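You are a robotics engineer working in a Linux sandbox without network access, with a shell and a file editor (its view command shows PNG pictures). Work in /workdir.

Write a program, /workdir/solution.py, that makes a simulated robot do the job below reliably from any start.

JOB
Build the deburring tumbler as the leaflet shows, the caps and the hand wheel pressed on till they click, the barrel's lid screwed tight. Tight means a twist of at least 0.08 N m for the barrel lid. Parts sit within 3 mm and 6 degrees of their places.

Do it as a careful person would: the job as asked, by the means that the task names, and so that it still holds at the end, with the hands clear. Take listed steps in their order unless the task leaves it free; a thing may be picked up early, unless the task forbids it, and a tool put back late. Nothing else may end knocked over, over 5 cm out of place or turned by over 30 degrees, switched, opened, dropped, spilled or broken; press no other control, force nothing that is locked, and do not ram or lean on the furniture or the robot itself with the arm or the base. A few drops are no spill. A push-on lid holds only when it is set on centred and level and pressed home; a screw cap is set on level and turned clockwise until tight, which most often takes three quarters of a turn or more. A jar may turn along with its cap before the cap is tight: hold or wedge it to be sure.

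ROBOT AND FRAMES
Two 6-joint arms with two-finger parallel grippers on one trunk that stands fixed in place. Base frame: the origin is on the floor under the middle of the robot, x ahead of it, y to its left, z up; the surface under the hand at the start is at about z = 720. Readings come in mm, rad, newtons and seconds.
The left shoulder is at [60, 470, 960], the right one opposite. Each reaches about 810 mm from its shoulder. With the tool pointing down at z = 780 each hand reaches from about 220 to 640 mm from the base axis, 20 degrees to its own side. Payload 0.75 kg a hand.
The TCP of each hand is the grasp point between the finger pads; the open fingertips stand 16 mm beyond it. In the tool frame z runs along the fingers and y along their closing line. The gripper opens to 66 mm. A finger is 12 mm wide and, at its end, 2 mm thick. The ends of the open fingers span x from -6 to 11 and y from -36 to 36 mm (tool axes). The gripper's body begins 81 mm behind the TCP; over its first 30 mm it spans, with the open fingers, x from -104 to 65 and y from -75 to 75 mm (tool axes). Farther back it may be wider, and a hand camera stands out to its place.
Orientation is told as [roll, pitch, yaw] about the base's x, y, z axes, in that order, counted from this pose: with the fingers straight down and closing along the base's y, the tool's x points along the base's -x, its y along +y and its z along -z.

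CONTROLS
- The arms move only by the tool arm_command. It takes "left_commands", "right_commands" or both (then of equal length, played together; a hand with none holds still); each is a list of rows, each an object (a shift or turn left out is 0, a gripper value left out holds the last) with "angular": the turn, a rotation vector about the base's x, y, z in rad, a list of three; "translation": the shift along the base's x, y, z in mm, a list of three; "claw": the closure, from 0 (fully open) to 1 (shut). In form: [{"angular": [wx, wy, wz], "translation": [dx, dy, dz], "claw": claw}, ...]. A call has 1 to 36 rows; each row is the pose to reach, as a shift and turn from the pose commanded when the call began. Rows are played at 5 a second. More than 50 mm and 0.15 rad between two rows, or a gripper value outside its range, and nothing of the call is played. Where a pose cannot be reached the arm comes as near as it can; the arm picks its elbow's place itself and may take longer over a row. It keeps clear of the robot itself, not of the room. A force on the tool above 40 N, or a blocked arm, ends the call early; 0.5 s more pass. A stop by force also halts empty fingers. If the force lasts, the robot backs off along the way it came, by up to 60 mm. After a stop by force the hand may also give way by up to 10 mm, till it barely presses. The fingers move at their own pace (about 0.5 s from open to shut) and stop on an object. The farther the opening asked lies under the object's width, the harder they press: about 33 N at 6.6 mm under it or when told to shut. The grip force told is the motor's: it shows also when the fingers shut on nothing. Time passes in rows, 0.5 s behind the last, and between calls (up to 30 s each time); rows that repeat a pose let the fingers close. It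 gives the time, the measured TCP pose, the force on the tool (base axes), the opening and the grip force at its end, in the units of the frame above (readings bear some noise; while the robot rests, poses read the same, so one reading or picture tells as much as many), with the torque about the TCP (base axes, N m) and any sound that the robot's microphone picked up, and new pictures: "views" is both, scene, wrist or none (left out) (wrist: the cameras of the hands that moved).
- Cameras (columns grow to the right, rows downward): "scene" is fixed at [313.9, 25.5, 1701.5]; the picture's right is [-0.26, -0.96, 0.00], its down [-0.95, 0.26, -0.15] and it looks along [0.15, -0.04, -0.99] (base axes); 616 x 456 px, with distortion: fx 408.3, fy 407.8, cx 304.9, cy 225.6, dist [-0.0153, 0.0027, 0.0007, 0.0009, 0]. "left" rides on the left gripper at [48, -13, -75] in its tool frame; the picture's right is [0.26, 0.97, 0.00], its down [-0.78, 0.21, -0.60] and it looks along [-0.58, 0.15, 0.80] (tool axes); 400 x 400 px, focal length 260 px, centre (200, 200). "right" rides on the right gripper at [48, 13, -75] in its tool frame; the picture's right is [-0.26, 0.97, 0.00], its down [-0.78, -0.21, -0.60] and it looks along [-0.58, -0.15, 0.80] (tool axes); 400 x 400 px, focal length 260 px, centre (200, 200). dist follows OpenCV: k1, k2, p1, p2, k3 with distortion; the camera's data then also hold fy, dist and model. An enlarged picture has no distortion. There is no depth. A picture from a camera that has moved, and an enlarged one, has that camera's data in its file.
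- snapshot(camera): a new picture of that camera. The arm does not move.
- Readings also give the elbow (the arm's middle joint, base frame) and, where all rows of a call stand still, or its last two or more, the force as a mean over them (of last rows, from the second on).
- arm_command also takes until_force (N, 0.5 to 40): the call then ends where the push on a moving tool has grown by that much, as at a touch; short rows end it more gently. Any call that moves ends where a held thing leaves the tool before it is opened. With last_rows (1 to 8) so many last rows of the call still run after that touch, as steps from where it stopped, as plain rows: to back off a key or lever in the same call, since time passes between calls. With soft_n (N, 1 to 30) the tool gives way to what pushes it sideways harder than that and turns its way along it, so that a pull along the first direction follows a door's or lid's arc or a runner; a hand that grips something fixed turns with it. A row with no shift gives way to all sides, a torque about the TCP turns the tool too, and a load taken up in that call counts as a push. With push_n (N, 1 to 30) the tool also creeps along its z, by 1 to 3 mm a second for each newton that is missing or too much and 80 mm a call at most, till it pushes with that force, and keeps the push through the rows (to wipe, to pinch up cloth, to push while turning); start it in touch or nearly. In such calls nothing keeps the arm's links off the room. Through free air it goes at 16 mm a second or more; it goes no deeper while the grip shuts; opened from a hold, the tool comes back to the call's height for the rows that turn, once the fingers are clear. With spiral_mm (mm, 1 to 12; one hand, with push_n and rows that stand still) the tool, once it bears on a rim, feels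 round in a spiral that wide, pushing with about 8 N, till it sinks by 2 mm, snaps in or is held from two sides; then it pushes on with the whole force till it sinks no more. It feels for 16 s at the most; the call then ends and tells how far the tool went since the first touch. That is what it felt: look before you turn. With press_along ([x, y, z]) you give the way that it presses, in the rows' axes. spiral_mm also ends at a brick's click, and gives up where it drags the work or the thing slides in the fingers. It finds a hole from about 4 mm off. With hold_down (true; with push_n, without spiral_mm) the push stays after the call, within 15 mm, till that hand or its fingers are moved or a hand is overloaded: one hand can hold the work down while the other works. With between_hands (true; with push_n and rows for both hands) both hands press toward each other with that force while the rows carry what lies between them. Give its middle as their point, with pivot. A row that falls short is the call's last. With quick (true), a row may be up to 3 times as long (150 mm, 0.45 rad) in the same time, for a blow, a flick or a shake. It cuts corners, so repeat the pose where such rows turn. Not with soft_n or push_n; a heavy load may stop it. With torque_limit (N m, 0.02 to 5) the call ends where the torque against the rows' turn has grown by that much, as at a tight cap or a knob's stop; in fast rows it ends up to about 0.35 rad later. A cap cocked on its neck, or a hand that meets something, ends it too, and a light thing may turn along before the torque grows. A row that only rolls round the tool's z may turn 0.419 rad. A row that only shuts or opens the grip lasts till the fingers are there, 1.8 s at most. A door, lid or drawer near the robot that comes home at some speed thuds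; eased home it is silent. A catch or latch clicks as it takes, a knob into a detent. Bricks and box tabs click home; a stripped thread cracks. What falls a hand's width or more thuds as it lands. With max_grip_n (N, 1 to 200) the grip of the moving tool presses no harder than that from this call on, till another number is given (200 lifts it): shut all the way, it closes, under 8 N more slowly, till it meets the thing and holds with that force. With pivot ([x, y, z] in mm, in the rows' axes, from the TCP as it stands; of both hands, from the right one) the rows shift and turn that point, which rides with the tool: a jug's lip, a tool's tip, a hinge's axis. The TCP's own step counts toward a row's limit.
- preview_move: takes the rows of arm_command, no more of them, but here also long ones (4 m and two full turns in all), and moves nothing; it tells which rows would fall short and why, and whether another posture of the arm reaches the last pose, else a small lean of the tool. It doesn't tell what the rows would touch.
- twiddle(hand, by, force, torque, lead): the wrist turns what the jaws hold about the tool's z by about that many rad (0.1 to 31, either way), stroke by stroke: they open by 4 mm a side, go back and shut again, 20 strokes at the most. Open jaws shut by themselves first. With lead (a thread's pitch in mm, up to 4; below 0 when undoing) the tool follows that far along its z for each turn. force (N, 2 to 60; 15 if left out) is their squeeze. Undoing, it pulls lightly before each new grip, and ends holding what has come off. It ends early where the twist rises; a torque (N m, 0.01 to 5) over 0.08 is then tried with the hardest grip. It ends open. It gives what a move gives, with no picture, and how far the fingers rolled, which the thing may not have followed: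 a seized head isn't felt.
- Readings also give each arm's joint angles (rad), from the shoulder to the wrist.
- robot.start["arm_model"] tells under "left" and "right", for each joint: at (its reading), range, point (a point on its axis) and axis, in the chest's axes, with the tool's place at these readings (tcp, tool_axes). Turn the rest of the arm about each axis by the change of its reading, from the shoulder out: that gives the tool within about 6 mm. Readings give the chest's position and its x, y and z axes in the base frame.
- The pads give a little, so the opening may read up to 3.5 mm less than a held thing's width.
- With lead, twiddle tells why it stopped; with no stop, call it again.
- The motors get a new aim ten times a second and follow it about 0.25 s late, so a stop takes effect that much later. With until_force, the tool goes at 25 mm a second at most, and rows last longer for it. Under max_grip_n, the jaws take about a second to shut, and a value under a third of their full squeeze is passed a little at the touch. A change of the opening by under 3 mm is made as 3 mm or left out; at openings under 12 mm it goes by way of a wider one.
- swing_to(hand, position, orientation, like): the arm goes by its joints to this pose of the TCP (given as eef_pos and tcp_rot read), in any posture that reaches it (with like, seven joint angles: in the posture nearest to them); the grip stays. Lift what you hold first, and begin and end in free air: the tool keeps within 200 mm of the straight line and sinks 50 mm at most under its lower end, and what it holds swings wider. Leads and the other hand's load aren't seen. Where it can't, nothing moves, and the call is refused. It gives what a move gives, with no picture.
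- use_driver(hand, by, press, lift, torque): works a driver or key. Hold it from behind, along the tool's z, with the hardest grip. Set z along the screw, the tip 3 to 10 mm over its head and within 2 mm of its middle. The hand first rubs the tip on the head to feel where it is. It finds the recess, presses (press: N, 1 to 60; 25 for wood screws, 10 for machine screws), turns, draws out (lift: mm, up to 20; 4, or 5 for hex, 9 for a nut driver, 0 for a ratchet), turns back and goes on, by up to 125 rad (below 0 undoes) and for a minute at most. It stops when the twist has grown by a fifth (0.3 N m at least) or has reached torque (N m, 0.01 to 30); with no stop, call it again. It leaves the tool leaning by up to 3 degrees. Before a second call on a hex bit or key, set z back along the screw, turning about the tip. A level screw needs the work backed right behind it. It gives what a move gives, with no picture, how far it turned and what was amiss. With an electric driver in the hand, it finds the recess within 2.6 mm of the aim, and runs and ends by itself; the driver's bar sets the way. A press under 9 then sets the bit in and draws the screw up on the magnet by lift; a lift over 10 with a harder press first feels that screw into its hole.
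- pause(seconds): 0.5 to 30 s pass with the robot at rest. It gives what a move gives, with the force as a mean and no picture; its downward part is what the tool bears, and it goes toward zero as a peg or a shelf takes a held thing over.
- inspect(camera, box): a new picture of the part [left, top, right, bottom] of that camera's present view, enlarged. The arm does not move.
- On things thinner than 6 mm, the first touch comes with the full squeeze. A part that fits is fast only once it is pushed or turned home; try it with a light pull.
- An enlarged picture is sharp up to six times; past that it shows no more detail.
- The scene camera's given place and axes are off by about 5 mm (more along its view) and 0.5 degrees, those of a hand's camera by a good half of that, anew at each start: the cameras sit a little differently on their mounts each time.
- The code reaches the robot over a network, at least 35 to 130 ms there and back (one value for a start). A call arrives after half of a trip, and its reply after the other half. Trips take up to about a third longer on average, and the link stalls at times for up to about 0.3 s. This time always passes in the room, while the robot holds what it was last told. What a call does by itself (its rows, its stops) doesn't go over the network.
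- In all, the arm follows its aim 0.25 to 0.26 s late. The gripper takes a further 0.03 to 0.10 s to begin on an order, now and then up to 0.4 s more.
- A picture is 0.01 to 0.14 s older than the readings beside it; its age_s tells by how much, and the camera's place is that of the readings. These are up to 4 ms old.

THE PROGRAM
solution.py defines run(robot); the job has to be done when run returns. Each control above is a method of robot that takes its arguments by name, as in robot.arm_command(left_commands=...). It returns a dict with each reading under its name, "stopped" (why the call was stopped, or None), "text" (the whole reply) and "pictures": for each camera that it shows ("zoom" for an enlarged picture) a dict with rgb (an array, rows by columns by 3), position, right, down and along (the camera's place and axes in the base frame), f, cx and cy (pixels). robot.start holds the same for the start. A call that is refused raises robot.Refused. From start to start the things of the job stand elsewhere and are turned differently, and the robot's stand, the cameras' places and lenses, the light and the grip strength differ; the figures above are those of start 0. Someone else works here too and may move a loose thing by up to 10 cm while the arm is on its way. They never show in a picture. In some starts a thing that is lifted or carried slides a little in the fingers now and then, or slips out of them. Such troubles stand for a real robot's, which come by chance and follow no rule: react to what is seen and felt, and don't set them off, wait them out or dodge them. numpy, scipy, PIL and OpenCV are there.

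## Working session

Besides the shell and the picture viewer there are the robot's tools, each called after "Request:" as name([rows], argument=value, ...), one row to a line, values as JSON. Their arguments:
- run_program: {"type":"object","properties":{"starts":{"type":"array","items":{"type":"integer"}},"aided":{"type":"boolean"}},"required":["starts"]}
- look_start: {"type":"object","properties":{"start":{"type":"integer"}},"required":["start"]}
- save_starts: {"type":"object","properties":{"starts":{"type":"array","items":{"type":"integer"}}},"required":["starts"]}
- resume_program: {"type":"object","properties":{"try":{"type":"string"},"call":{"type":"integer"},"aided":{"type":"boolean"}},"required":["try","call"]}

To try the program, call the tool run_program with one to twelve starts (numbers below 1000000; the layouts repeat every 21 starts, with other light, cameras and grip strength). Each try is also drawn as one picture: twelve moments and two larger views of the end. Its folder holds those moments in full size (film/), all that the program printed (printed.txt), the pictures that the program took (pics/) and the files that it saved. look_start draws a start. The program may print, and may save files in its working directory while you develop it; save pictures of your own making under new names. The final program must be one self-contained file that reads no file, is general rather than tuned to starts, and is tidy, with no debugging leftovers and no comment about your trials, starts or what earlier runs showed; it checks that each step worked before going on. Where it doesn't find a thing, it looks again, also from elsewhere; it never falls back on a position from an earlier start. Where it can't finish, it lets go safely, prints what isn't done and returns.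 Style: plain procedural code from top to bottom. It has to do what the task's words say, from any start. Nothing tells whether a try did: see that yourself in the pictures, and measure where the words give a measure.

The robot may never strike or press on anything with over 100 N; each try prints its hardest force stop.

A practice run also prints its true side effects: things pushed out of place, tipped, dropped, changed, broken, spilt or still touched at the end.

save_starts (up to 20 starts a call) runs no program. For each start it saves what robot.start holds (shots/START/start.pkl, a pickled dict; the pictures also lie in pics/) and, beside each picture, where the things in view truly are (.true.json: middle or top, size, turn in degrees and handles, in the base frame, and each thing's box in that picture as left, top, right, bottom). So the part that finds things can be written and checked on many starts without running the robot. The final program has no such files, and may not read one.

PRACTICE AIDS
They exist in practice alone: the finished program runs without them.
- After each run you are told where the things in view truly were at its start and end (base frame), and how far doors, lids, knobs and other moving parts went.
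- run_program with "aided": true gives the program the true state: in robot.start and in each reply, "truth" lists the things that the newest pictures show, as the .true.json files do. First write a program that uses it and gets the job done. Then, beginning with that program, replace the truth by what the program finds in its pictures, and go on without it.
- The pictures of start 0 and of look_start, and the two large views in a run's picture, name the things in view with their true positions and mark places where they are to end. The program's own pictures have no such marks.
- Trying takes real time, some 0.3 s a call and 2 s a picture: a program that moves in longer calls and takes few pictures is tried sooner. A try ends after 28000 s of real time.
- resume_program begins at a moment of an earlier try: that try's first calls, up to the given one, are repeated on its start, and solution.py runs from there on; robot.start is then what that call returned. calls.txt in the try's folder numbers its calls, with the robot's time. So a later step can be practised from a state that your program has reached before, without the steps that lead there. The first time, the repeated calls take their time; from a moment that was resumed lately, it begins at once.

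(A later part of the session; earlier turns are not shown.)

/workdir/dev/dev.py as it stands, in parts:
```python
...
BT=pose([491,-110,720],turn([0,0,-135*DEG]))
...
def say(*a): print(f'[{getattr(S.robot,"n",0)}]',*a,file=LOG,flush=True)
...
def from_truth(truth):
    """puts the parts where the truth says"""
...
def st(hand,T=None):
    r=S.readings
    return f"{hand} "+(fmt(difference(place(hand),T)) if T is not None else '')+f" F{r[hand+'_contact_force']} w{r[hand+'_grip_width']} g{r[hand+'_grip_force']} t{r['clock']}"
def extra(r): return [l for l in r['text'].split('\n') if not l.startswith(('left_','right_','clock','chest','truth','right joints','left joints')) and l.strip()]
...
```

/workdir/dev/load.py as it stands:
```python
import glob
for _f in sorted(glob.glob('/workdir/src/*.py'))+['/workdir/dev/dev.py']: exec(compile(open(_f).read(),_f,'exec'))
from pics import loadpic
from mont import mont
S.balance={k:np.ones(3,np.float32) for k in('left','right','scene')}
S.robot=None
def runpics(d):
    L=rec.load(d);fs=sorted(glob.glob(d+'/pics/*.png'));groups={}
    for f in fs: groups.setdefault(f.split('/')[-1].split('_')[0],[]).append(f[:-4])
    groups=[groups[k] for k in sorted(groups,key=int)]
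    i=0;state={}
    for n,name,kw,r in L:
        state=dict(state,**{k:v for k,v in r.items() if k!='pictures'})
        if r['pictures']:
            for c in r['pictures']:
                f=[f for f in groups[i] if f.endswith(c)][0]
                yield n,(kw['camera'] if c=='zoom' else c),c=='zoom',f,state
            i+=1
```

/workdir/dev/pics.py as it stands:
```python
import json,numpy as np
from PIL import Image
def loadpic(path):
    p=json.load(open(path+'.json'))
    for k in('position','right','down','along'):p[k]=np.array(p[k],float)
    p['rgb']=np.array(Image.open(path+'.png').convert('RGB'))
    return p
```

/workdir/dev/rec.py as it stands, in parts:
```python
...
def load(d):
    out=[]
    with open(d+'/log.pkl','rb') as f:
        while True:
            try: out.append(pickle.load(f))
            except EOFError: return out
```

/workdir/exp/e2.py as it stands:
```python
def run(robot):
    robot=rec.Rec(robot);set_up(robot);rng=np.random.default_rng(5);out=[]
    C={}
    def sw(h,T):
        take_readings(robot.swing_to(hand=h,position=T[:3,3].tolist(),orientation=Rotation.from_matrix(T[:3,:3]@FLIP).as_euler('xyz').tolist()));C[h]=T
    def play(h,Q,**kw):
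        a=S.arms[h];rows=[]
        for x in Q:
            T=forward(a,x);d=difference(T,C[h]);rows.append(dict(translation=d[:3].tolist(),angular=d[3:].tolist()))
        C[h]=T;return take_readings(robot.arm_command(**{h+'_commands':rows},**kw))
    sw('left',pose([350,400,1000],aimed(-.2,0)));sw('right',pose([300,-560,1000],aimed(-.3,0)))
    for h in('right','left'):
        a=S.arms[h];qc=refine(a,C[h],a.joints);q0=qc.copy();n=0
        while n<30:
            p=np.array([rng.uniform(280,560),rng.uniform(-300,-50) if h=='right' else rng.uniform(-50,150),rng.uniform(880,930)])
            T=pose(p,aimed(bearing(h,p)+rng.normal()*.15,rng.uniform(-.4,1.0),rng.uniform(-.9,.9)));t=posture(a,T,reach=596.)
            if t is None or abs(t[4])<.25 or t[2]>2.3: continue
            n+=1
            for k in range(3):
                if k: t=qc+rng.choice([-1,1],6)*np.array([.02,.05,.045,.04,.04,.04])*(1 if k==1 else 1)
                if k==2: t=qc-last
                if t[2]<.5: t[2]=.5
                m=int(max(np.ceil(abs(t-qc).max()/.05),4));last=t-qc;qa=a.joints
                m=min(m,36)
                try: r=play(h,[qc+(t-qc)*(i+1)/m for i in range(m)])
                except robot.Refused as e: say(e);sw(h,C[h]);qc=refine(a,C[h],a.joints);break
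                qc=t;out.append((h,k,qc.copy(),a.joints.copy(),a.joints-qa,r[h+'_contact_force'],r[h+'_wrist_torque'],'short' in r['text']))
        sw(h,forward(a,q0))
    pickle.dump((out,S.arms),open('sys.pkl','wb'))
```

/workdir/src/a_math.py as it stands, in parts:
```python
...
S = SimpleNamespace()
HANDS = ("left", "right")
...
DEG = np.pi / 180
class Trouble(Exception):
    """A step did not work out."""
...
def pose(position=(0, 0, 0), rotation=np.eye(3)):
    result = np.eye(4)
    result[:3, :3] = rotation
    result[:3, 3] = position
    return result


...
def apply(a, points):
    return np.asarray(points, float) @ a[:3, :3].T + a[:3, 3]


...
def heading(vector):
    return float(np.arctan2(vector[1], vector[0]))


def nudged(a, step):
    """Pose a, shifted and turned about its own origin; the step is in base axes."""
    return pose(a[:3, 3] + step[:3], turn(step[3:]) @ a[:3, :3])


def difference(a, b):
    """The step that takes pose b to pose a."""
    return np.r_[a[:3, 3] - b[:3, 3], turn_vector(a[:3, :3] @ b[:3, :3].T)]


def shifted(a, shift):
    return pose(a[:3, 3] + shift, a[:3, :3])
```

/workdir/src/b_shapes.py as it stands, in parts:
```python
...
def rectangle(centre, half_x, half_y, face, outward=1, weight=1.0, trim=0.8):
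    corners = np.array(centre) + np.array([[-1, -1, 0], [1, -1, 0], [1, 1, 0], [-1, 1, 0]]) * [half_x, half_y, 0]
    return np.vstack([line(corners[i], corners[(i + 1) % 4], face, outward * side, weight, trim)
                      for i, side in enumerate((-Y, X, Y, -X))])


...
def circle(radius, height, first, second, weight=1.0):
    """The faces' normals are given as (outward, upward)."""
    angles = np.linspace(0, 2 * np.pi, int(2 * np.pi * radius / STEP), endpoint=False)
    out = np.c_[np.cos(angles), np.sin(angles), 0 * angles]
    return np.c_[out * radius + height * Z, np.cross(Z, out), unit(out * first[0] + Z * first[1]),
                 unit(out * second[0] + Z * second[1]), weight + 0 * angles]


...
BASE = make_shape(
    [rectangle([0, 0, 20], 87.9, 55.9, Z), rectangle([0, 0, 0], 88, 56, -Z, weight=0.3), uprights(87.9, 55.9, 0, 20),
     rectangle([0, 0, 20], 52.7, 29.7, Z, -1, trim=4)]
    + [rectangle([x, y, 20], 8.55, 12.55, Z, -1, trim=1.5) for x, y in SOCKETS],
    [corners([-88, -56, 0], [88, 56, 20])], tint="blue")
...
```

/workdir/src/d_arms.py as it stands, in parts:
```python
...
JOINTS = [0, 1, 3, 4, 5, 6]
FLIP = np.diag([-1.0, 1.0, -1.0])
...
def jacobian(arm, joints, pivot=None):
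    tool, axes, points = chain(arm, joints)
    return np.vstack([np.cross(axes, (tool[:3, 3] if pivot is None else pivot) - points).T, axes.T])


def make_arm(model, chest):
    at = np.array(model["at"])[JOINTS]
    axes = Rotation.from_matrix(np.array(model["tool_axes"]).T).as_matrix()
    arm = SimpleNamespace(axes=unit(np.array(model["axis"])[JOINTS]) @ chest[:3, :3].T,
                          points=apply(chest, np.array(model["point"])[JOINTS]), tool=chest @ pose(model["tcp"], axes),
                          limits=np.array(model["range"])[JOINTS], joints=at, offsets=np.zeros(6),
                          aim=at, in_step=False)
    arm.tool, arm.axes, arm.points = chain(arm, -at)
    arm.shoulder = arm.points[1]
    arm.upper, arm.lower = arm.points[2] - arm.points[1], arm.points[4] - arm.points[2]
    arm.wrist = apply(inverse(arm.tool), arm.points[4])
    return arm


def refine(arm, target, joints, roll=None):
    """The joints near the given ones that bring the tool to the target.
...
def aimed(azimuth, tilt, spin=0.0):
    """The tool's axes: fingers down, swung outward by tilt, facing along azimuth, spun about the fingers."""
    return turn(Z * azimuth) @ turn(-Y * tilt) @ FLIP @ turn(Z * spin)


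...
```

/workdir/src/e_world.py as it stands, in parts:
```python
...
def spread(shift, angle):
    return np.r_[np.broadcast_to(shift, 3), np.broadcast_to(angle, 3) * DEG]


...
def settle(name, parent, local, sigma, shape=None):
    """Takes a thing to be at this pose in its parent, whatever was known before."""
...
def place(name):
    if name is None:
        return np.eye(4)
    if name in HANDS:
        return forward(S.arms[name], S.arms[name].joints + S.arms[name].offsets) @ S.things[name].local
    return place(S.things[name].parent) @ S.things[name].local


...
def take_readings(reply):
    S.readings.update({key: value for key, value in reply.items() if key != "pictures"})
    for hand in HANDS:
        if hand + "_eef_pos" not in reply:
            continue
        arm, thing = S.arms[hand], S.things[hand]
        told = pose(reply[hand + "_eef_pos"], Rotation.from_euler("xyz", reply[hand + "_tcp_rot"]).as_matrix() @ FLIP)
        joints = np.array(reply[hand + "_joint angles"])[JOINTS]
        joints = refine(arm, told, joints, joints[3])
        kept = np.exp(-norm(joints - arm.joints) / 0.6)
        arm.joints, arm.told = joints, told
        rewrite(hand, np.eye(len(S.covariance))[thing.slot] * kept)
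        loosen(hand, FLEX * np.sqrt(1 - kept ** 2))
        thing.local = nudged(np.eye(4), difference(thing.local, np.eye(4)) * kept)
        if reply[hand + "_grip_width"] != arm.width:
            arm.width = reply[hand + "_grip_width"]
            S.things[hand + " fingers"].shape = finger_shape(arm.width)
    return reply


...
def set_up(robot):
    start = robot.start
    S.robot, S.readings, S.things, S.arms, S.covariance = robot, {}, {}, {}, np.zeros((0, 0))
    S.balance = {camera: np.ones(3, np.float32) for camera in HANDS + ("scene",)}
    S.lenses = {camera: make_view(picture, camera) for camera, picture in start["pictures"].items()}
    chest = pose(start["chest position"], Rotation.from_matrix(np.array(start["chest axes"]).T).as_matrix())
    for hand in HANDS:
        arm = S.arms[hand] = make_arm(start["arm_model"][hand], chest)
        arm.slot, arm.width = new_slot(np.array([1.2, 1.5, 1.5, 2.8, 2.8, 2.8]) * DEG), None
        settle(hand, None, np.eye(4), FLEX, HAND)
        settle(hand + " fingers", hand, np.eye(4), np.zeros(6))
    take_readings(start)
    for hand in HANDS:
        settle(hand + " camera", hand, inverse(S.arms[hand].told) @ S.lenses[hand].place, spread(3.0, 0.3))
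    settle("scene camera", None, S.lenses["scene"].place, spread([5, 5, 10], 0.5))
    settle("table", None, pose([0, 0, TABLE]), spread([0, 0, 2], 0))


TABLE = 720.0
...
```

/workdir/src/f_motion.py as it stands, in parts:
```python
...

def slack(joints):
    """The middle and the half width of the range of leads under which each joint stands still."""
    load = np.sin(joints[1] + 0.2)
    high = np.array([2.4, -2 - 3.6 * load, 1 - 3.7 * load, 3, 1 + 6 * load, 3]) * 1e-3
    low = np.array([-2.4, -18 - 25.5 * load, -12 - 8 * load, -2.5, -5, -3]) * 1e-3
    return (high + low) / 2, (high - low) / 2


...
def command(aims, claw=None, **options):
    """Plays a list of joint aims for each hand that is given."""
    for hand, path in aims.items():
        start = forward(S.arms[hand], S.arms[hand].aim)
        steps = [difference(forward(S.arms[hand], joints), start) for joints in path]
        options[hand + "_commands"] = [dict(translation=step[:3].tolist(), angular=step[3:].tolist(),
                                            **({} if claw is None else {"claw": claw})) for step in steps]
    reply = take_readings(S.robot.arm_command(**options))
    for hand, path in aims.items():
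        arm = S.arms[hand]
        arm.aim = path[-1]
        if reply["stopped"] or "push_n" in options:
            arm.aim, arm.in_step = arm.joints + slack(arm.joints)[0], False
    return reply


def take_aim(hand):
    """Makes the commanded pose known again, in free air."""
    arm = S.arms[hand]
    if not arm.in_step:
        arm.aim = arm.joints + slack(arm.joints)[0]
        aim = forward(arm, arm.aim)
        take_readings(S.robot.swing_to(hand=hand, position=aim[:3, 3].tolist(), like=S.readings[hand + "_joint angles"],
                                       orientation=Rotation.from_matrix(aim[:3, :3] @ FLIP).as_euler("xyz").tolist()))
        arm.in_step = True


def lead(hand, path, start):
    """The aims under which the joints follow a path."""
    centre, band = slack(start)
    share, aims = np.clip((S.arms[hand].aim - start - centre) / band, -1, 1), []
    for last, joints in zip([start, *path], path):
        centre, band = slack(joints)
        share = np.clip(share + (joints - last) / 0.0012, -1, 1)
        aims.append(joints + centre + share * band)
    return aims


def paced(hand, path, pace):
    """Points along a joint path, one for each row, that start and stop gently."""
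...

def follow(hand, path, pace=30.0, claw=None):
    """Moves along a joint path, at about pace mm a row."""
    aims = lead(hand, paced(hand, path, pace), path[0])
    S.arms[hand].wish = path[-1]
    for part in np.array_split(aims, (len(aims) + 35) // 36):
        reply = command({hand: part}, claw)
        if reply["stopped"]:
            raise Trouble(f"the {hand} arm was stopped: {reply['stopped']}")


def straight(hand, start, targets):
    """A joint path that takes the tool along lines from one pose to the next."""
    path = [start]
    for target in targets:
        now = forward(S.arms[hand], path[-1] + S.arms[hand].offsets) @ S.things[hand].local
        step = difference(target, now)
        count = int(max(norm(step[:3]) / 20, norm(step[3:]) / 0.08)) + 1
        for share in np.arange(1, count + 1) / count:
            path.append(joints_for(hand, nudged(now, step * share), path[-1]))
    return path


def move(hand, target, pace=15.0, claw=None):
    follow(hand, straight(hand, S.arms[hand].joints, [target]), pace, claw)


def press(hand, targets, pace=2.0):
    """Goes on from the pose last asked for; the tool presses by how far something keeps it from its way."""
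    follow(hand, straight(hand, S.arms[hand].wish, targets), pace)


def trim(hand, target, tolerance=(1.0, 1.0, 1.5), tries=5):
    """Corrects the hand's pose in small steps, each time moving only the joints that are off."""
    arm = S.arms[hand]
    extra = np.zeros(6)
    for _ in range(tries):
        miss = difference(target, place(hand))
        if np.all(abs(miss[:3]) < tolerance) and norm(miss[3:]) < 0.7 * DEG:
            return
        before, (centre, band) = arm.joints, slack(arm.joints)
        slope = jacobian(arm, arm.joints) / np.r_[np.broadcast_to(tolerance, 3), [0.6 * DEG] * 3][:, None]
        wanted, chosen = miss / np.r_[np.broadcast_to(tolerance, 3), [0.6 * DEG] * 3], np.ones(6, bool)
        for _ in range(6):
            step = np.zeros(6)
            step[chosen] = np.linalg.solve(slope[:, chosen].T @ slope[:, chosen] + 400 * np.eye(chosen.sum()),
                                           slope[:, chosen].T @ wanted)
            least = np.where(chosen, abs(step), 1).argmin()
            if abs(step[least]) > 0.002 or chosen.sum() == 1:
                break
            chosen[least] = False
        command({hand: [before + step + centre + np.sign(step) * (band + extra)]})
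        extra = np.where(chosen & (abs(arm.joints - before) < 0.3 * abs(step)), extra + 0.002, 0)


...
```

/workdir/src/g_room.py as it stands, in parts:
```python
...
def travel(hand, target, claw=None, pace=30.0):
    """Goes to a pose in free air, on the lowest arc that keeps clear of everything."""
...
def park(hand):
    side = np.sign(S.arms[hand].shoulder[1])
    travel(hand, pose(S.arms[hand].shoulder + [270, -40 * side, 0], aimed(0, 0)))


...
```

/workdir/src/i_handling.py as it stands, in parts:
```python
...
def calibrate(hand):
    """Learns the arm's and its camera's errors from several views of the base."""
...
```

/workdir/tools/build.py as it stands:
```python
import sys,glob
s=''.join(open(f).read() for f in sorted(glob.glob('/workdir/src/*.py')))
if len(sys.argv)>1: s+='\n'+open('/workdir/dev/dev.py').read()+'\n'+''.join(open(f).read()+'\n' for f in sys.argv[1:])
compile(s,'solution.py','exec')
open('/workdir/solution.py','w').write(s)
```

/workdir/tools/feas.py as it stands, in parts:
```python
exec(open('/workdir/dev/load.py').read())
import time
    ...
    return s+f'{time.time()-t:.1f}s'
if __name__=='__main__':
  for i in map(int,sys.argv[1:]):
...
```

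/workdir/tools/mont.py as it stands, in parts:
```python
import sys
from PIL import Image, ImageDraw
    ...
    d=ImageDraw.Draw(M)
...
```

```bash
cd /workdir && cut -c1-200 runs/014_start3/dev.txt | grep -v "obs scene" | tail -n +10
```

```text
[22] offsets [-0.62  0.2  -0.45  0.99  1.07 -4.79] [ 44.17  11.68 -71.7 ]
[24]   obs right 259 pan 0.74 [ 0.69 -0.75 -1.56  0.04  0.   -0.14] sd [2.17 2.17 0.81 0.26 0.27 3.03]
[28]   obs right 259 pan 0.88 [ 0.75  1.56 -1.29 -0.04 -0.02  0.1 ] sd [1.46 1.66 0.58 0.27 0.28 0.31]
[31]   obs right 259 pan 0.87 [ 0.1   0.09 -0.31  0.18 -0.11  0.  ] sd [0.47 0.53 0.48 0.62 0.58 0.44]
[31] right  F[0.4, 0.5, -6.2] w55.9 g27.7 t46.0 10
[34]   obs right 259 base 0.92 [ 0.49 -0.36  1.16 -0.03 -0.07 -0.1 ] sd [0.88 0.9  0.71 0.28 0.28 0.29]
[34]   obs right 259 pan 0.86 [ 0.07  0.12 -0.01  0.12 -0.09  0.09] sd [0.42 0.41 0.26 0.39 0.4  0.2 ]
[34] hover right  F[1.8, 0.9, 2.8] w55.9 g28.3 t50.6 [-1.9  2.2  3.7] [-1.82  2.11 27.12  2.85  2.22 -0.01]
[35] touch right  F[-7.1, -6.4, 3.1] w55.9 g28.2 t52.5 [-3.2  2.3 -4. ]
[36] swept right  F[10.8, 8.1, -5.2] w55.9 g28.3 t55.1 [ 0.8 -1.3 -2.5]
[37] down right  F[-8.6, -6.6, 6.3] w55.9 g28.1 t57.5 [-0.7 -2.3 -4.1]
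[38] home right  F[-10.1, -7.5, 11.0] w55.9 g28.4 t59.8 [-6.7 -1.7 -4.2] [-6.8  -1.91 17.17  0.23  1.36  0.22]
[39]   obs right 259 base 0.87 [ 0.11 -0.15 -0.31 -0.03 -0.02 -0.01] sd [0.6  0.62 0.55 0.24 0.25 0.23]
[39]   obs right 259 pan 0.94 [-0.06 -0.02  0.06 -0.05  0.07  0.09] sd [0.31 0.3  0.21 0.35 0.36 0.15]
[39] [-6.6 -1.8 -3.7] TRUE chip pan [-4.9 -2.1 30. ] yaw -135.0 tilt 0 base [491.0, -110.0, 730.0] -135.0
[42]   obs right 259 base 0.74 [-0.21 -0.02  0.23  0.06 -0.05  0.02] sd [0.53 0.52 0.45 0.22 0.21 0.2 ]
[42]   obs right 259 pan 0.85 [ 1.07 -1.07  1.24  0.24 -0.04 -0.4 ] sd [1.08 1.08 1.05 1.54 1.54 1.51]
[42] [-1.78  1.13  8.56 -0.34  0.14 -0.16] TRUE tumbler base [ 0.  0. 10.] yaw -135.0 tilt 0 base [491.0, -110.0, 730.0] -135.0
[44]   obs right 259 block 3 0.87 [ 1.13  0.06 -0.27 -0.06 -0.05  0.51] sd [2.17 2.16 0.72 0.25 0.25 3.05]
[48]   obs right 259 block 3 0.94 [-0.42 -0.07  0.15 -0.04 -0.07 -0.18] sd [0.71 0.7  0.68 0.25 0.26 0.93]
[51]   obs right 259 block 3 0.89 [-0.06 -0.1   0.21 -0.02  0.17  0.01] sd [0.49 0.58 0.53 0.64 0.55 0.43]
[51] block 3 right  F[8.7, 9.7, -6.0] w23.2 g28.0 t71.4 30
[54]   obs right 259 base 0.88 [ 3.55 -1.    0.12 -0.19 -0.21 -0.2 ] sd [1.27 1.08 1.03 0.29 0.27 0.3 ]
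[54]   obs right 259 block 3 0.95 [-0.07 -0.07  0.01 -0.04  0.07  0.02] sd [0.32 0.26 0.26 0.37 0.41 0.38]
[59] hover right  F[1.7, -0.8, -2.7] w23.2 g28.5 t80.5 [-1.4  2.6  3. ] [ 70.46 -18.59  24.29   2.83   5.2    1.11]
[60] touch right  F[0.7, 0.8, 6.4] w23.2 g28.1 t82.3 [-4.2 -0.1 -1.9]
[61] swept right  F[6.5, 4.1, -5.0] w23.2 g27.9 t84.9 [ 0.6 -1.9 -0.9]
[62] down right  F[-4.5, -3.7, 3.6] w23.2 g28.2 t87.4 [ 0.4 -0.7 -7.5]
[63] home right  F[-11.5, -10.0, 11.9] w23.2 g27.9 t90.2 [ -3.3  -1.  -10.9] [ 68.76 -22.01   9.15  -0.07   0.55  -0.09]
[64]   obs right 259 base 0.71 [-0.69  0.25 -0.4   0.08 -0.08  0.12] sd [0.86 1.06 0.89 0.27 0.28 0.28]
[64]   obs right 259 block 3 0.74 [-0.03 -0.02  0.04 -0.01  0.    0.03] sd [0.24 0.19 0.23 0.3  0.34 0.35]
[64] [ -3.6  -0.5 -10.3] TRUE bearing block [ 69.3 -21.2  34. ] yaw -135.0 tilt 6 base [491.0, -110.0, 730.0] -135.0
[67]   obs right 259 base 0.71 [-0.31  0.19  0.47  0.05 -0.06  0.13] sd [0.67 0.69 0.66 0.22 0.23 0.22]
[67]   obs right 259 block 3 0.48 [ 0.16  0.95  1.38 -1.44  1.   -0.47] sd [1.09 1.08 1.08 1.53 1.54 1.54]
[67] [ 68.89 -21.05   5.94   0.05  -1.78  -0.49] TRUE bearing block [ 72.1 -21.2  33. ] yaw -135.0 tilt 0 base [491.0, -110.0, 730.0] -135.0
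[70]   obs left 259 block 2 0.86 [ 1.6   3.02 -0.28  0.02 -0.03 -0.61] sd [2.25 2.23 0.84 0.29 0.29 3.05]
[75]   obs left 259 block 2 0.94 [ 0.53  0.43 -0.84 -0.04 -0.08 -0.07] sd [0.81 0.6  0.73 0.26 0.28 1.42]
[78]   obs left 259 block 2 0.95 [-0.4   0.59 -0.26  0.22  0.08 -0.17] sd [0.59 0.46 0.57 0.54 0.65 0.44]
[84]   obs left 259 block 2 0.93 [-0.57 -0.61 -0.23 -0.03 -0.03 -0.41] sd [1.77 1.78 0.75 0.28 0.28 2.52]
[87]   obs right 259 block 2 0.94 [-2.    3.52 -0.24 -0.   -0.07  0.58] sd [2.33 2.32 0.77 0.27 0.27 3.12]
[94]   obs right 259 block 2 0.93 [-0.08  0.13 -0.15 -0.06 -0.08 -0.28] sd [0.62 0.59 0.65 0.25 0.25 0.9 ]
[97]   obs right 259 block 2 0.92 [ 0.9   0.78  0.42  0.35 -0.46  0.02] sd [0.54 0.55 0.56 0.6  0.59 0.42]
[97] block 2 right  F[7.6, 10.3, -4.6] w23.2 g27.9 t134.9 20
[100]   obs right 259 base 0.75 [-0.39 -0.25 -0.1   0.01 -0.12  0.08] sd [0.92 0.94 0.82 0.27 0.27 0.28]
[100]   obs right 259 block 2 0.9 [-0.01 -0.02 -0.01 -0.05  0.05 -0.02] sd [0.29 0.26 0.33 0.37 0.4  0.38]
[101] hover right  F[1.2, 1.7, 4.1] w23.2 g28.2 t140.2 [-3.3 -2.7  3.5] [68.83 18.35 25.31 -4.57  6.13 -0.01]
[102] touch right  F[-1.2, -0.6, 9.0] w23.2 g29.0 t141.9 [-4.  -2.5 -1.6]
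[103] swept right  F[7.8, 5.6, -5.8] w23.2 g28.4 t144.5 [ 0.2  0.1 -2. ]
[104] down right  F[-5.5, -3.2, 4.0] w23.2 g27.8 t147.1 [-0.2 -0.  -8.2]
[105] home right  F[-12.4, -8.7, 12.7] w23.2 g27.9 t149.7 [ -2.    0.1 -10.4] [70.02 21.06  9.7  -0.23  0.39 -0.01]
[106]   obs right 259 base 0.69 [ 0.03 -0.09 -0.06  0.03 -0.16  0.01] sd [0.79 0.75 0.76 0.25 0.25 0.25]
[106]   obs right 259 block 2 0.84 [-0.02 -0.01  0.02 -0.02  0.05  0.03] sd [0.23 0.18 0.29 0.31 0.34 0.35]
[106] [ -2.   -0.  -10.2] TRUE bearing block [70.7 21.2 33. ] yaw -135.0 tilt 3 base [491.0, -110.0, 730.0] -135.0
[109]   obs right 259 base 0.73 [-0.24  0.28  0.17  0.05 -0.01  0.02] sd [0.57 0.55 0.53 0.22 0.19 0.19]
[109]   obs right 259 block 2 0.46 [ 0.15 -0.17  0.12  0.    0.24  0.06] sd [1.06 1.05 1.07 1.53 1.54 1.54]
[109] [72.01 21.16  4.81 -0.38 -0.62 -0.12] TRUE bearing block [72.1 21.2 33. ] yaw -135.0 tilt 0 base [491.0, -110.0, 730.0] -135.0
[112]   obs left 259 block 4 0.73 [ 1.31  1.37  0.17  0.01 -0.02  0.48] sd [2.23 2.22 0.8  0.29 0.29 3.05]
[117]   obs left 259 block 4 0.74 [-0.02  0.5  -0.74 -0.06 -0.03 -0.6 ] sd [0.82 0.52 0.7  0.27 0.28 1.06]
[120]   obs left 259 block 4 0.81 [-0.19  0.13 -0.33  0.22  0.18 -0.05] sd [0.8  0.35 0.62 0.43 0.73 0.43]
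[126]   obs left 259 block 4 0.95 [ 1.35 -1.1  -0.07 -0.05 -0.08  0.72] sd [1.76 1.76 0.74 0.28 0.28 2.52]
[129]   obs right 259 block 4 0.93 [-0.89  3.39 -0.2  -0.   -0.07  0.53] sd [2.32 2.31 0.75 0.27 0.27 3.12]
[134]   obs right 259 block 4 0.9 [ 0.03 -0.01 -0.06 -0.04 -0.05 -0.29] sd [0.62 0.59 0.63 0.25 0.25 0.92]
[137]   obs right 259 block 4 0.93 [-0.27 -0.49 -0.04 -0.23  0.13 -0.04] sd [0.52 0.54 0.56 0.6  0.59 0.41]
[137] block 4 right  F[0.3, -0.5, -5.8] w23.2 g28.0 t191.8 20
[140]   obs right 259 base 0.78 [-0.23 -0.39  0.3  -0.09 -0.01 -0.04] sd [0.87 0.86 0.75 0.26 0.26 0.27]
[140]   obs right 259 block 4 0.88 [-0.01  0.04 -0.02  0.05  0.05 -0.03] sd [0.31 0.23 0.32 0.34 0.37 0.38]
[140] hover right  F[-0.2, 0.8, 2.8] w23.2 g28.1 t195.5 [-2.6  3.4  3.9] [-74.53 -17.61  25.56   4.36   5.75  -0.1 ]
[141] touch right  F[-3.3, -4.4, 8.5] w23.2 g28.1 t197.4 [-2.5  3.3 -2. ]
[142] swept right  F[11.6, 10.9, -4.8] w23.2 g27.4 t200.0 [-0.1  0.3 -0.7]
[143] down right  F[-6.2, -5.8, 2.2] w23.2 g28.2 t202.5 [-0.8  0.  -5.2]
[144] home right  F[-14.3, -13.0, 9.8] w23.2 g28.1 t205.1 [ -1.4   0.2 -10.5] [-73.33 -20.81   9.53   0.16   0.28  -0.15]
[145]   obs right 259 base 0.66 [-0.11 -0.5   0.11 -0.08 -0.01 -0.04] sd [0.73 0.7  0.73 0.25 0.25 0.25]
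[145]   obs right 259 block 4 0.83 [-0.   -0.03  0.04 -0.    0.01  0.04] sd [0.24 0.18 0.29 0.28 0.31 0.36]
[145] [ -1.7  -0.1 -10.5] TRUE bearing block [-73.5 -21.2  33. ] yaw -135.0 tilt 1 base [491.0, -110.0, 730.0] -135.0
[148]   obs right 259 base 0.87 [-0.26  0.09  0.11 -0.02  0.   -0.  ] sd [0.56 0.55 0.56 0.23 0.24 0.22]
[148]   obs right 259 block 4 0.63 [ 0.58  0.15  0.17 -0.4   0.61  0.  ] sd [1.06 1.05 1.08 1.53 1.54 1.55]
[148] [-72.16 -21.42   4.01  -0.32  -0.89   0.14] TRUE bearing block [-73.5 -21.2  33. ] yaw -135.0 tilt 0 base [491.0, -110.0, 730.0] -135.0
[151]   obs left 259 block 1 0.87 [ 2.49  3.65 -0.02  0.01 -0.1  -1.13] sd [2.24 2.22 0.77 0.28 0.28 3.05]
[156]   obs left 259 block 1 0.9 [-0.27  0.59 -0.62 -0.03 -0.06 -0.22] sd [0.72 0.58 0.66 0.26 0.27 1.19]
[159]   obs left 259 block 1 0.94 [ 0.16  0.13  0.1   0.15 -0.14 -0.08] sd [0.57 0.45 0.56 0.54 0.65 0.42]
[165]   obs left 259 block 1 0.95 [-0.78 -1.41 -0.16 -0.06 -0.04  1.66] sd [1.75 1.75 0.74 0.27 0.27 2.52]
[168]   obs right 259 block 1 0.95 [-1.24  2.98 -0.15  0.01 -0.05  0.31] sd [2.31 2.3  0.74 0.27 0.26 3.12]
[172]   obs right 259 block 1 0.9 [ 0.11 -0.28 -0.16 -0.01 -0.05 -0.08] sd [0.61 0.58 0.62 0.24 0.24 0.88]
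[175]   obs right 259 block 1 0.91 [ 0.26  0.1   0.12  0.01 -0.12  0.05] sd [0.52 0.55 0.56 0.61 0.58 0.41]
[175] block 1 right  F[5.0, 7.1, -5.1] w23.2 g27.9 t248.1 20
[178]   obs right 259 base 0.73 [ 0.54 -0.51  1.15 -0.01 -0.05  0.06] sd [0.83 0.88 0.79 0.26 0.26 0.27]
[178]   obs right 259 block 1 0.84 [ 0.04  0.01 -0.03 -0.01 -0.02 -0.01] sd [0.28 0.25 0.32 0.35 0.37 0.37]
[178] hover right  F[0.9, 1.4, 4.0] w23.2 g28.0 t252.6 [-1.9 -2.   3.6] [-73.92  19.1   25.34  -4.26   5.88  -0.31]
[179] touch right  F[-12.7, -10.0, 9.0] w23.2 g28.2 t254.7 [-1.6 -2.5 -3. ]
[180] swept right  F[14.9, 12.8, -6.6] w23.2 g28.1 t257.2 [-0.2 -0.3 -2.3]
[181] down right  F[-10.3, -8.2, 6.7] w23.2 g27.7 t259.8 [-1.   2.6 -1.8]
[182] home right  F[-10.2, -8.7, 12.4] w23.2 g27.9 t262.3 [-7.7  3.9 -1.4] [-79.77  24.89  18.89  -0.09   1.82  -0.26]
[183]   obs right 259 base 0.71 [-0.64 -0.67 -0.47 -0.07  0.06 -0.02] sd [0.71 0.76 0.74 0.25 0.25 0.25]
[183]   obs right 259 block 1 0.78 [-0.01 -0.01  0.01 -0.01  0.03  0.02] sd [0.24 0.19 0.28 0.29 0.32 0.35]
[183] [-8.6  3.8 -0.8] TRUE bearing block [-79.2  25.5  43. ] yaw -135.0 tilt 2 base [491.0, -110.0, 730.0] -135.0
[187]   obs right 259 base 0.71 [-0.08 -0.29 -0.05 -0.05 -0.03  0.03] sd [0.71 0.73 0.72 0.25 0.25 0.24]
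[187]   obs right 259 block 1 0.66 [ 0.   -0.02  0.01 -0.02  0.    0.03] sd [0.22 0.2  0.24 0.28 0.31 0.34]
[190] hover right  F[1.7, 1.0, -4.2] w23.2 g27.7 t269.6 [-2.3 -2.   3.1] [-74.14  19.05  24.88  -4.61   5.95   0.07]
[191] touch right  F[-2.8, -2.6, 8.1] w23.2 g27.9 t271.3 [-4.1 -0.8 -1.5]
[192] swept right  F[15.4, 13.1, -6.2] w23.2 g28.2 t273.9 [-1.  -0.9 -2.3]
[193] down right  F[-8.4, -6.6, 2.4] w23.2 g28.0 t276.5 [-0.6  0.2 -5.6]
[194] home right  F[-15.6, -11.4, 8.8] w23.2 g28.3 t279.1 [ -0.8   0.4 -10.3] [-72.79  21.41   9.76  -0.19   0.09  -0.1 ]
[195]   obs right 259 base 0.67 [-0.07 -0.27 -0.13 -0.03 -0.02 -0.02] sd [0.71 0.75 0.74 0.25 0.25 0.25]
[195]   obs right 259 block 1 0.76 [-0.02 -0.02  0.03 -0.02  0.01  0.01] sd [0.21 0.17 0.24 0.27 0.3  0.33]
[195] [ -1.    0.2 -10.1] TRUE bearing block [-73.5  21.2  33. ] yaw -135.0 tilt 1 base [491.0, -110.0, 730.0] -135.0
[198]   obs right 259 base 0.73 [-0.12 -0.11  0.25 -0.01 -0.   -0.02] sd [0.59 0.56 0.56 0.24 0.24 0.22]
[198]   obs right 259 block 1 0.78 [ 0.49  0.2   1.64 -1.62  0.6  -0.03] sd [1.06 1.05 1.07 1.53 1.54 1.54]
[198] [-73.36  21.88   7.11   0.65  -1.58  -0.14] TRUE bearing block [-72.8  21.9  33. ] yaw -135.0 tilt 0 base [491.0, -110.0, 730.0] -135.0
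[198] checkpoint blocks
```

View /workdir/runs/014_start3/film.png

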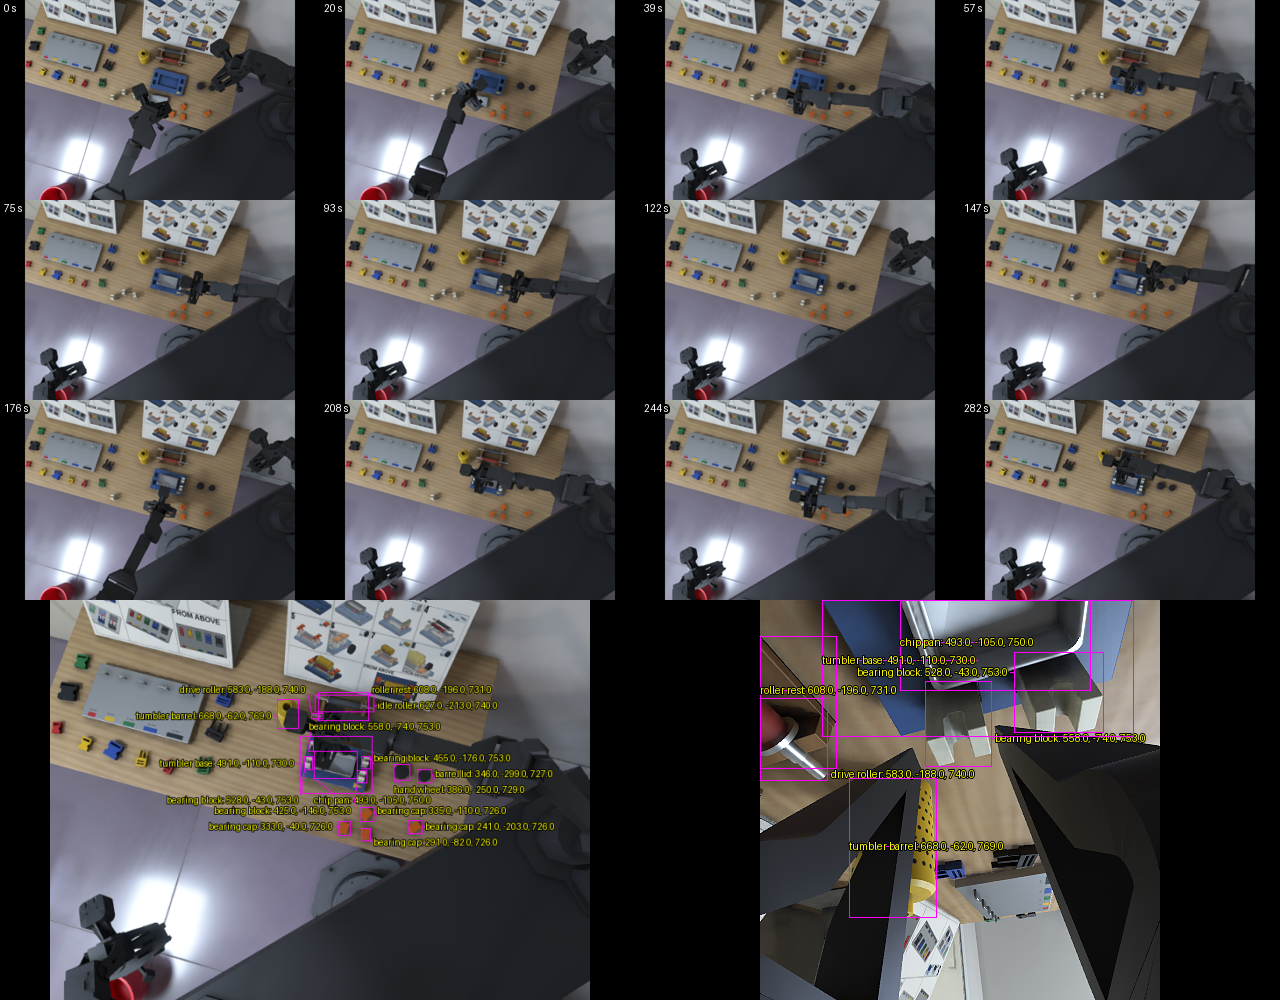

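```bash
cd /workdir && cat > tools/stiff.py <<'E'
exec(open('/workdir/dev/load.py').read())
def series(d):
    L=rec.load(d);st0=L[0][3];chest=pose(st0["chest position"],Rotation.from_matrix(np.array(st0["chest axes"]).T).as_matrix())
    arms={h:make_arm(st0['arm_model'][h],chest) for h in HANDS};cmd={h:None for h in HANDS};out=[];prev={}
    for n,name,kw,r in L:
        for h in HANDS:
            a=arms[h]
            if h+'_eef_pos' not in r: continue
            told=pose(r[h+"_eef_pos"],Rotation.from_euler("xyz",r[h+"_tcp_rot"]).as_matrix()@FLIP)
            q=np.array(r[h+'_joint angles'])[JOINTS];q=refine(a,told,q,q[3])
            moved=False
            if name=='swing_to' and kw['hand']==h: cmd[h]=pose(kw['position'],Rotation.from_euler('xyz',kw['orientation']).as_matrix()@FLIP);moved=True
            if name=='arm_command' and h+'_commands' in kw and cmd[h] is not None:
                row=kw[h+'_commands'][-1];cmd[h]=nudged(cmd[h],np.r_[row['translation'],row['angular']]);moved=True
                if r['stopped'] or 'push_n' in kw: cmd[h]=None
            if moved and cmd[h] is not None:
                aim=refine(a,cmd[h],q,q[3]);J=jacobian(a,q);J[:3]/=1000
                tau=-J.T@np.r_[r[h+'_contact_force'],r[h+'_wrist_torque']]
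                out.append((h,n,q,aim-q,tau,q-prev.get(h,q)))
            prev[h]=q
    return out
if __name__=='__main__':
    D=[x for d in sys.argv[1:] for x in series(d)]
    W,H=420,330;im=np.full((2*H,3*W,3),255,np.uint8)
    for j in range(6):
        e=np.array([x[3][j] for x in D]);t=np.array([x[4][j] for x in D]);q=np.array([x[2] for x in D]);dq=np.array([x[5][j] for x in D])
        A=np.c_[e,np.ones(len(e)),np.sin(q[:,1]+.2)];c=np.linalg.lstsq(A,t,rcond=None)[0];res=t-A@c
        c2=np.linalg.lstsq(np.c_[t,A[:,1:]],e,rcond=None)[0]
        print(j,'K',c.round(2),'Kinv-reg',(1/c2[0]).round(1),'res',res.std().round(3),'range e',e.min().round(4),e.max().round(4),'tau',t.min().round(2),t.max().round(2))
        ox,oy=j%3*W,j//3*H
        for x,y,dd,D_ in zip(e,t,dq,D):
            cv2.circle(im,(int(ox+10+(x-e.min())/np.ptp(e)*(W-20)),int(oy+H-10-(y-t.min())/np.ptp(t)*(H-20))),2,(255,0,0) if dd>.002 else (0,0,255) if dd<-.002 else (0,160,0),-1)
        cv2.putText(im,f'j{j} e {e.min()*1e3:.0f}..{e.max()*1e3:.0f} tau {t.min():.2f}..{t.max():.2f}',(ox+5,oy+15),0,.5,(0,0,0));cv2.rectangle(im,(ox,oy),(ox+W,oy+H),(0,0,0))
    Image.fromarray(im).save('v/a.png')
E
python3 tools/stiff.py runs/014_start3 runs/011_start1 runs/009_start1
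```

```text
0 K [33.08  0.02  0.03] Kinv-reg 447.9 res 0.326 range e -0.0111 0.0089 tau -1.08 1.31
1 K [84.28  1.3   0.19] Kinv-reg 219.7 res 1.51 range e -0.0473 0.023 tau -3.32 9.93
2 K [237.03   1.87  -0.01] Kinv-reg 418.7 res 1.34 range e -0.0265 0.0046 tau -3.49 4.18
3 K [ 1.26 -0.02  0.  ] Kinv-reg 281.2 res 0.108 range e -0.0198 0.0427 tau -0.53 0.25
4 K [82.86  1.31 -2.11] Kinv-reg 773.9 res 1.38 range e -0.0241 0.0152 tau -3.95 3.34
5 K [ 1. -0. -0.] Kinv-reg 59.8 res 0.049 range e -0.038 0.019 tau -0.18 0.11
```

View /workdir/v/a.png

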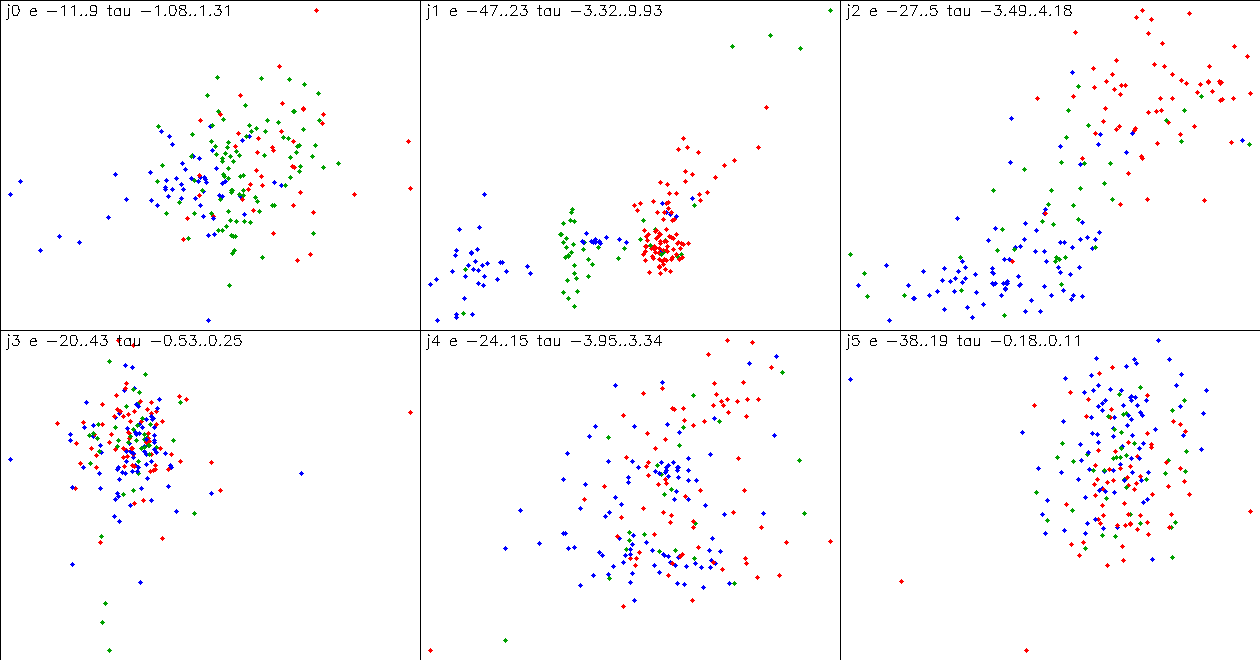

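```bash
cd /workdir && python3 - <<'E'
s=open('src/f_motion.py').read()
a=s.index('def follow(');b=s.index('def straight(')
s=s[:a]+'''def follow(hand, path, pace=30.0, claw=None, bias=np.zeros(6)):
    """Moves along a joint path, at about pace mm a row.  The bias is a further lead, which makes a force."""
    arm = S.arms[hand]
    aims = lead(hand, paced(hand, path, pace), path[0])
    aims = aims + np.linspace(arm.bias, bias, min(len(aims), 3) + 1)[np.minimum(np.arange(len(aims)) + 1, 3)]
    arm.wish, arm.bias = path[-1], bias
    for part in np.array_split(aims, (len(aims) + 35) // 36):
        reply = command({hand: part}, claw)
        if reply["stopped"]:
            raise Trouble(f"the {hand} arm was stopped: {reply['stopped']}")


'''+s[b:]
a=s.index('def press(');b=s.index('def trim(')
s=s[:a]+'''def press(hand, targets, force, point, pace=1.5):
    """Goes through poses while pushing with a force (N) at a point."""
    arm = S.arms[hand]
    bias = jacobian(arm, arm.joints + arm.offsets, point)[:3].T @ force / 1000 / STIFFNESS
    follow(hand, straight(hand, arm.wish, targets), pace, bias=bias)


'''+s[b:]
s=s.replace("share, aims = np.clip((S.arms[hand].aim - start - centre) / band, -1, 1), []","share, aims = np.clip((S.arms[hand].aim - S.arms[hand].bias - start - centre) / band, -1, 1), []")
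s=s.replace('''def slack(joints):''','''STIFFNESS = np.array([43.0, 265.0, 227.0, 10.4, 37.0, 10.4])


def slack(joints):''')
s=s.replace("arm.aim, arm.in_step = arm.joints + slack(arm.joints)[0], False","arm.aim, arm.bias, arm.in_step = arm.joints + slack(arm.joints)[0], np.zeros(6), False")
open('src/f_motion.py','w').write(s)
s=open('src/d_arms.py').read()
s=s.replace("aim=at, in_step=False)","aim=at, wish=at, bias=np.zeros(6), in_step=False)")
open('src/d_arms.py','w').write(s)
E
cat > exp/e6.py <<'E'
def run(robot):
    robot=rec.Rec(robot);set_up(robot);from_truth(robot.start['truth'])
    if 'base' not in S.things: settle('base','table',shifted(BT,-TABLE*Z),spread([.5,.5,.03],[.03,.03,.5]),BASE)
    for h in HANDS: park(h)
    calibrate('right')
    h='right';a=S.arms[h];B=place('base');R=B[:3,:3]
    for p,tilt in (([-60,-85,0],20),([120,-10,0],5),([120,-10,0],45)):
        p=apply(B,p);rot=aimed(heading(-R[:,0]),tilt*DEG);T=pose(p-rot@[4,0,16],rot)
        travel(h,shifted(T,Z*30),claw=1.0);move(h,shifted(T,Z*5));trim(h,shifted(T,Z*5));move(h,shifted(T,-Z*3),2)
        T=place(h);tip=lambda:apply(place(h),[4,0,16]);p0=tip();say('tilt',tilt,a.joints)
        for F in ([0,0,-2],[0,0,-5],[0,0,-10],[0,0,-20],[0,0,-28],[0,0,-20],[0,3,-20],[0,6,-20],[0,-3,-20],[0,-6,-20],[0,0,-20],[6,0,-20],[-6,0,-20],[0,0,-10],[0,0,0]):
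            press(h,[T],R@F,tip())
            say(F,'read',R.T@S.readings[h+'_contact_force'],'tip',R.T@(tip()-p0),'rot',R.T@difference(place(h),T)[3:]/DEG,'lead',(a.aim-a.joints)*1e3)
        move(h,shifted(T,Z*40))
E
python3 tools/build.py exp/common.py exp/e6.py
```

```text
(no output)
```

Request:
run_program(starts=[3], aided=true)

```text
start 3: the program crashed; ended at 71 s after 53 calls; force stops 1, the hardest at 40 N; side effects: none; picture: runs/015_start3/film.png
truly, at the start (base frame, mm): chip pan middle [430.0, -8.0, 730.0], turned -131.0 degrees; bearing block middle [564.0, 188.0, 743.0], turned -124.0 degrees; bearing block middle [559.0, 124.0, 743.0], turned -124.0 degrees; bearing block middle [494.0, 49.0, 743.0], turned -128.0 degrees; bearing block middle [515.0, 82.0, 743.0], turned -104.0 degrees; drive roller middle [583.0, -188.0, 740.0], turned 138.0 degrees; idle roller middle [627.0, -213.0, 740.0], turned 138.0 degrees; tumbler barrel middle [668.0, -62.0, 769.0], turned 80.0 degrees; bearing cap middle [241.0, -203.0, 726.0], turned -177.0 degrees; bearing cap middle [333.0, -40.0, 726.0], turned -140.0 degrees; bearing cap middle [291.0, -82.0, 726.0], turned -125.0 degrees; bearing cap middle [335.0, -110.0, 726.0], turned -161.0 degrees; hand wheel middle [386.0, -250.0, 729.0], turned 21.0 degrees; barrel lid middle [346.0, -299.0, 727.0], turned 53.0 degrees; tumbler base middle [491.0, -110.0, 730.0], turned -135.0 degrees; roller rest middle [608.0, -196.0, 731.0], turned -132.0 degrees
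truly, at the end (base frame, mm): chip pan middle [424.0, -3.0, 730.0], turned -129.0 degrees; bearing block middle [564.0, 188.0, 743.0], turned -124.0 degrees; bearing block middle [559.0, 124.0, 743.0], turned -124.0 degrees; bearing block middle [494.0, 49.0, 743.0], turned -128.0 degrees; bearing block middle [515.0, 82.0, 743.0], turned -104.0 degrees; drive roller middle [583.0, -188.0, 740.0], turned 138.0 degrees; idle roller middle [627.0, -213.0, 740.0], turned 138.0 degrees; tumbler barrel middle [668.0, -62.0, 769.0], turned 80.0 degrees; bearing cap middle [241.0, -203.0, 726.0], turned -177.0 degrees; bearing cap middle [333.0, -40.0, 726.0], turned -140.0 degrees; bearing cap middle [291.0, -82.0, 726.0], turned -125.0 degrees; bearing cap middle [335.0, -110.0, 726.0], turned -161.0 degrees; hand wheel middle [386.0, -250.0, 729.0], turned 21.0 degrees; tumbler base middle [491.0, -110.0, 730.0], turned -135.0 degrees; roller rest middle [608.0, -196.0, 731.0], turned -132.0 degrees; leaflet middle [710.0, -328.0, 853.0], turned -135.0 degrees
Traceback (most recent call last):
  File "solution.py", line 1333, in run
    press(h,[T],R@F,tip())
    ~~~~~^^^^^^^^^^^^^^^^^
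  File "solution.py", line 838, in press
    follow(hand, straight(hand, arm.wish, targets), pace, bias=bias)
    ~~~~~~^^^^^^^^^^^^^^^^^^^^^^^^^^^^^^^^^^^^^^^^^^^^^^^^^^^^^^^^^^
  File "solution.py", line 815, in follow
    raise Trouble(f"the {hand} arm was stopped: {reply['stopped']}")
<run_path>.Trouble: the right arm was stopped: stopped in row 3 (right hand): the force on the tool passed its limit at 40 N (the readings are from after the stop); the commanded pose is now the measured one
```

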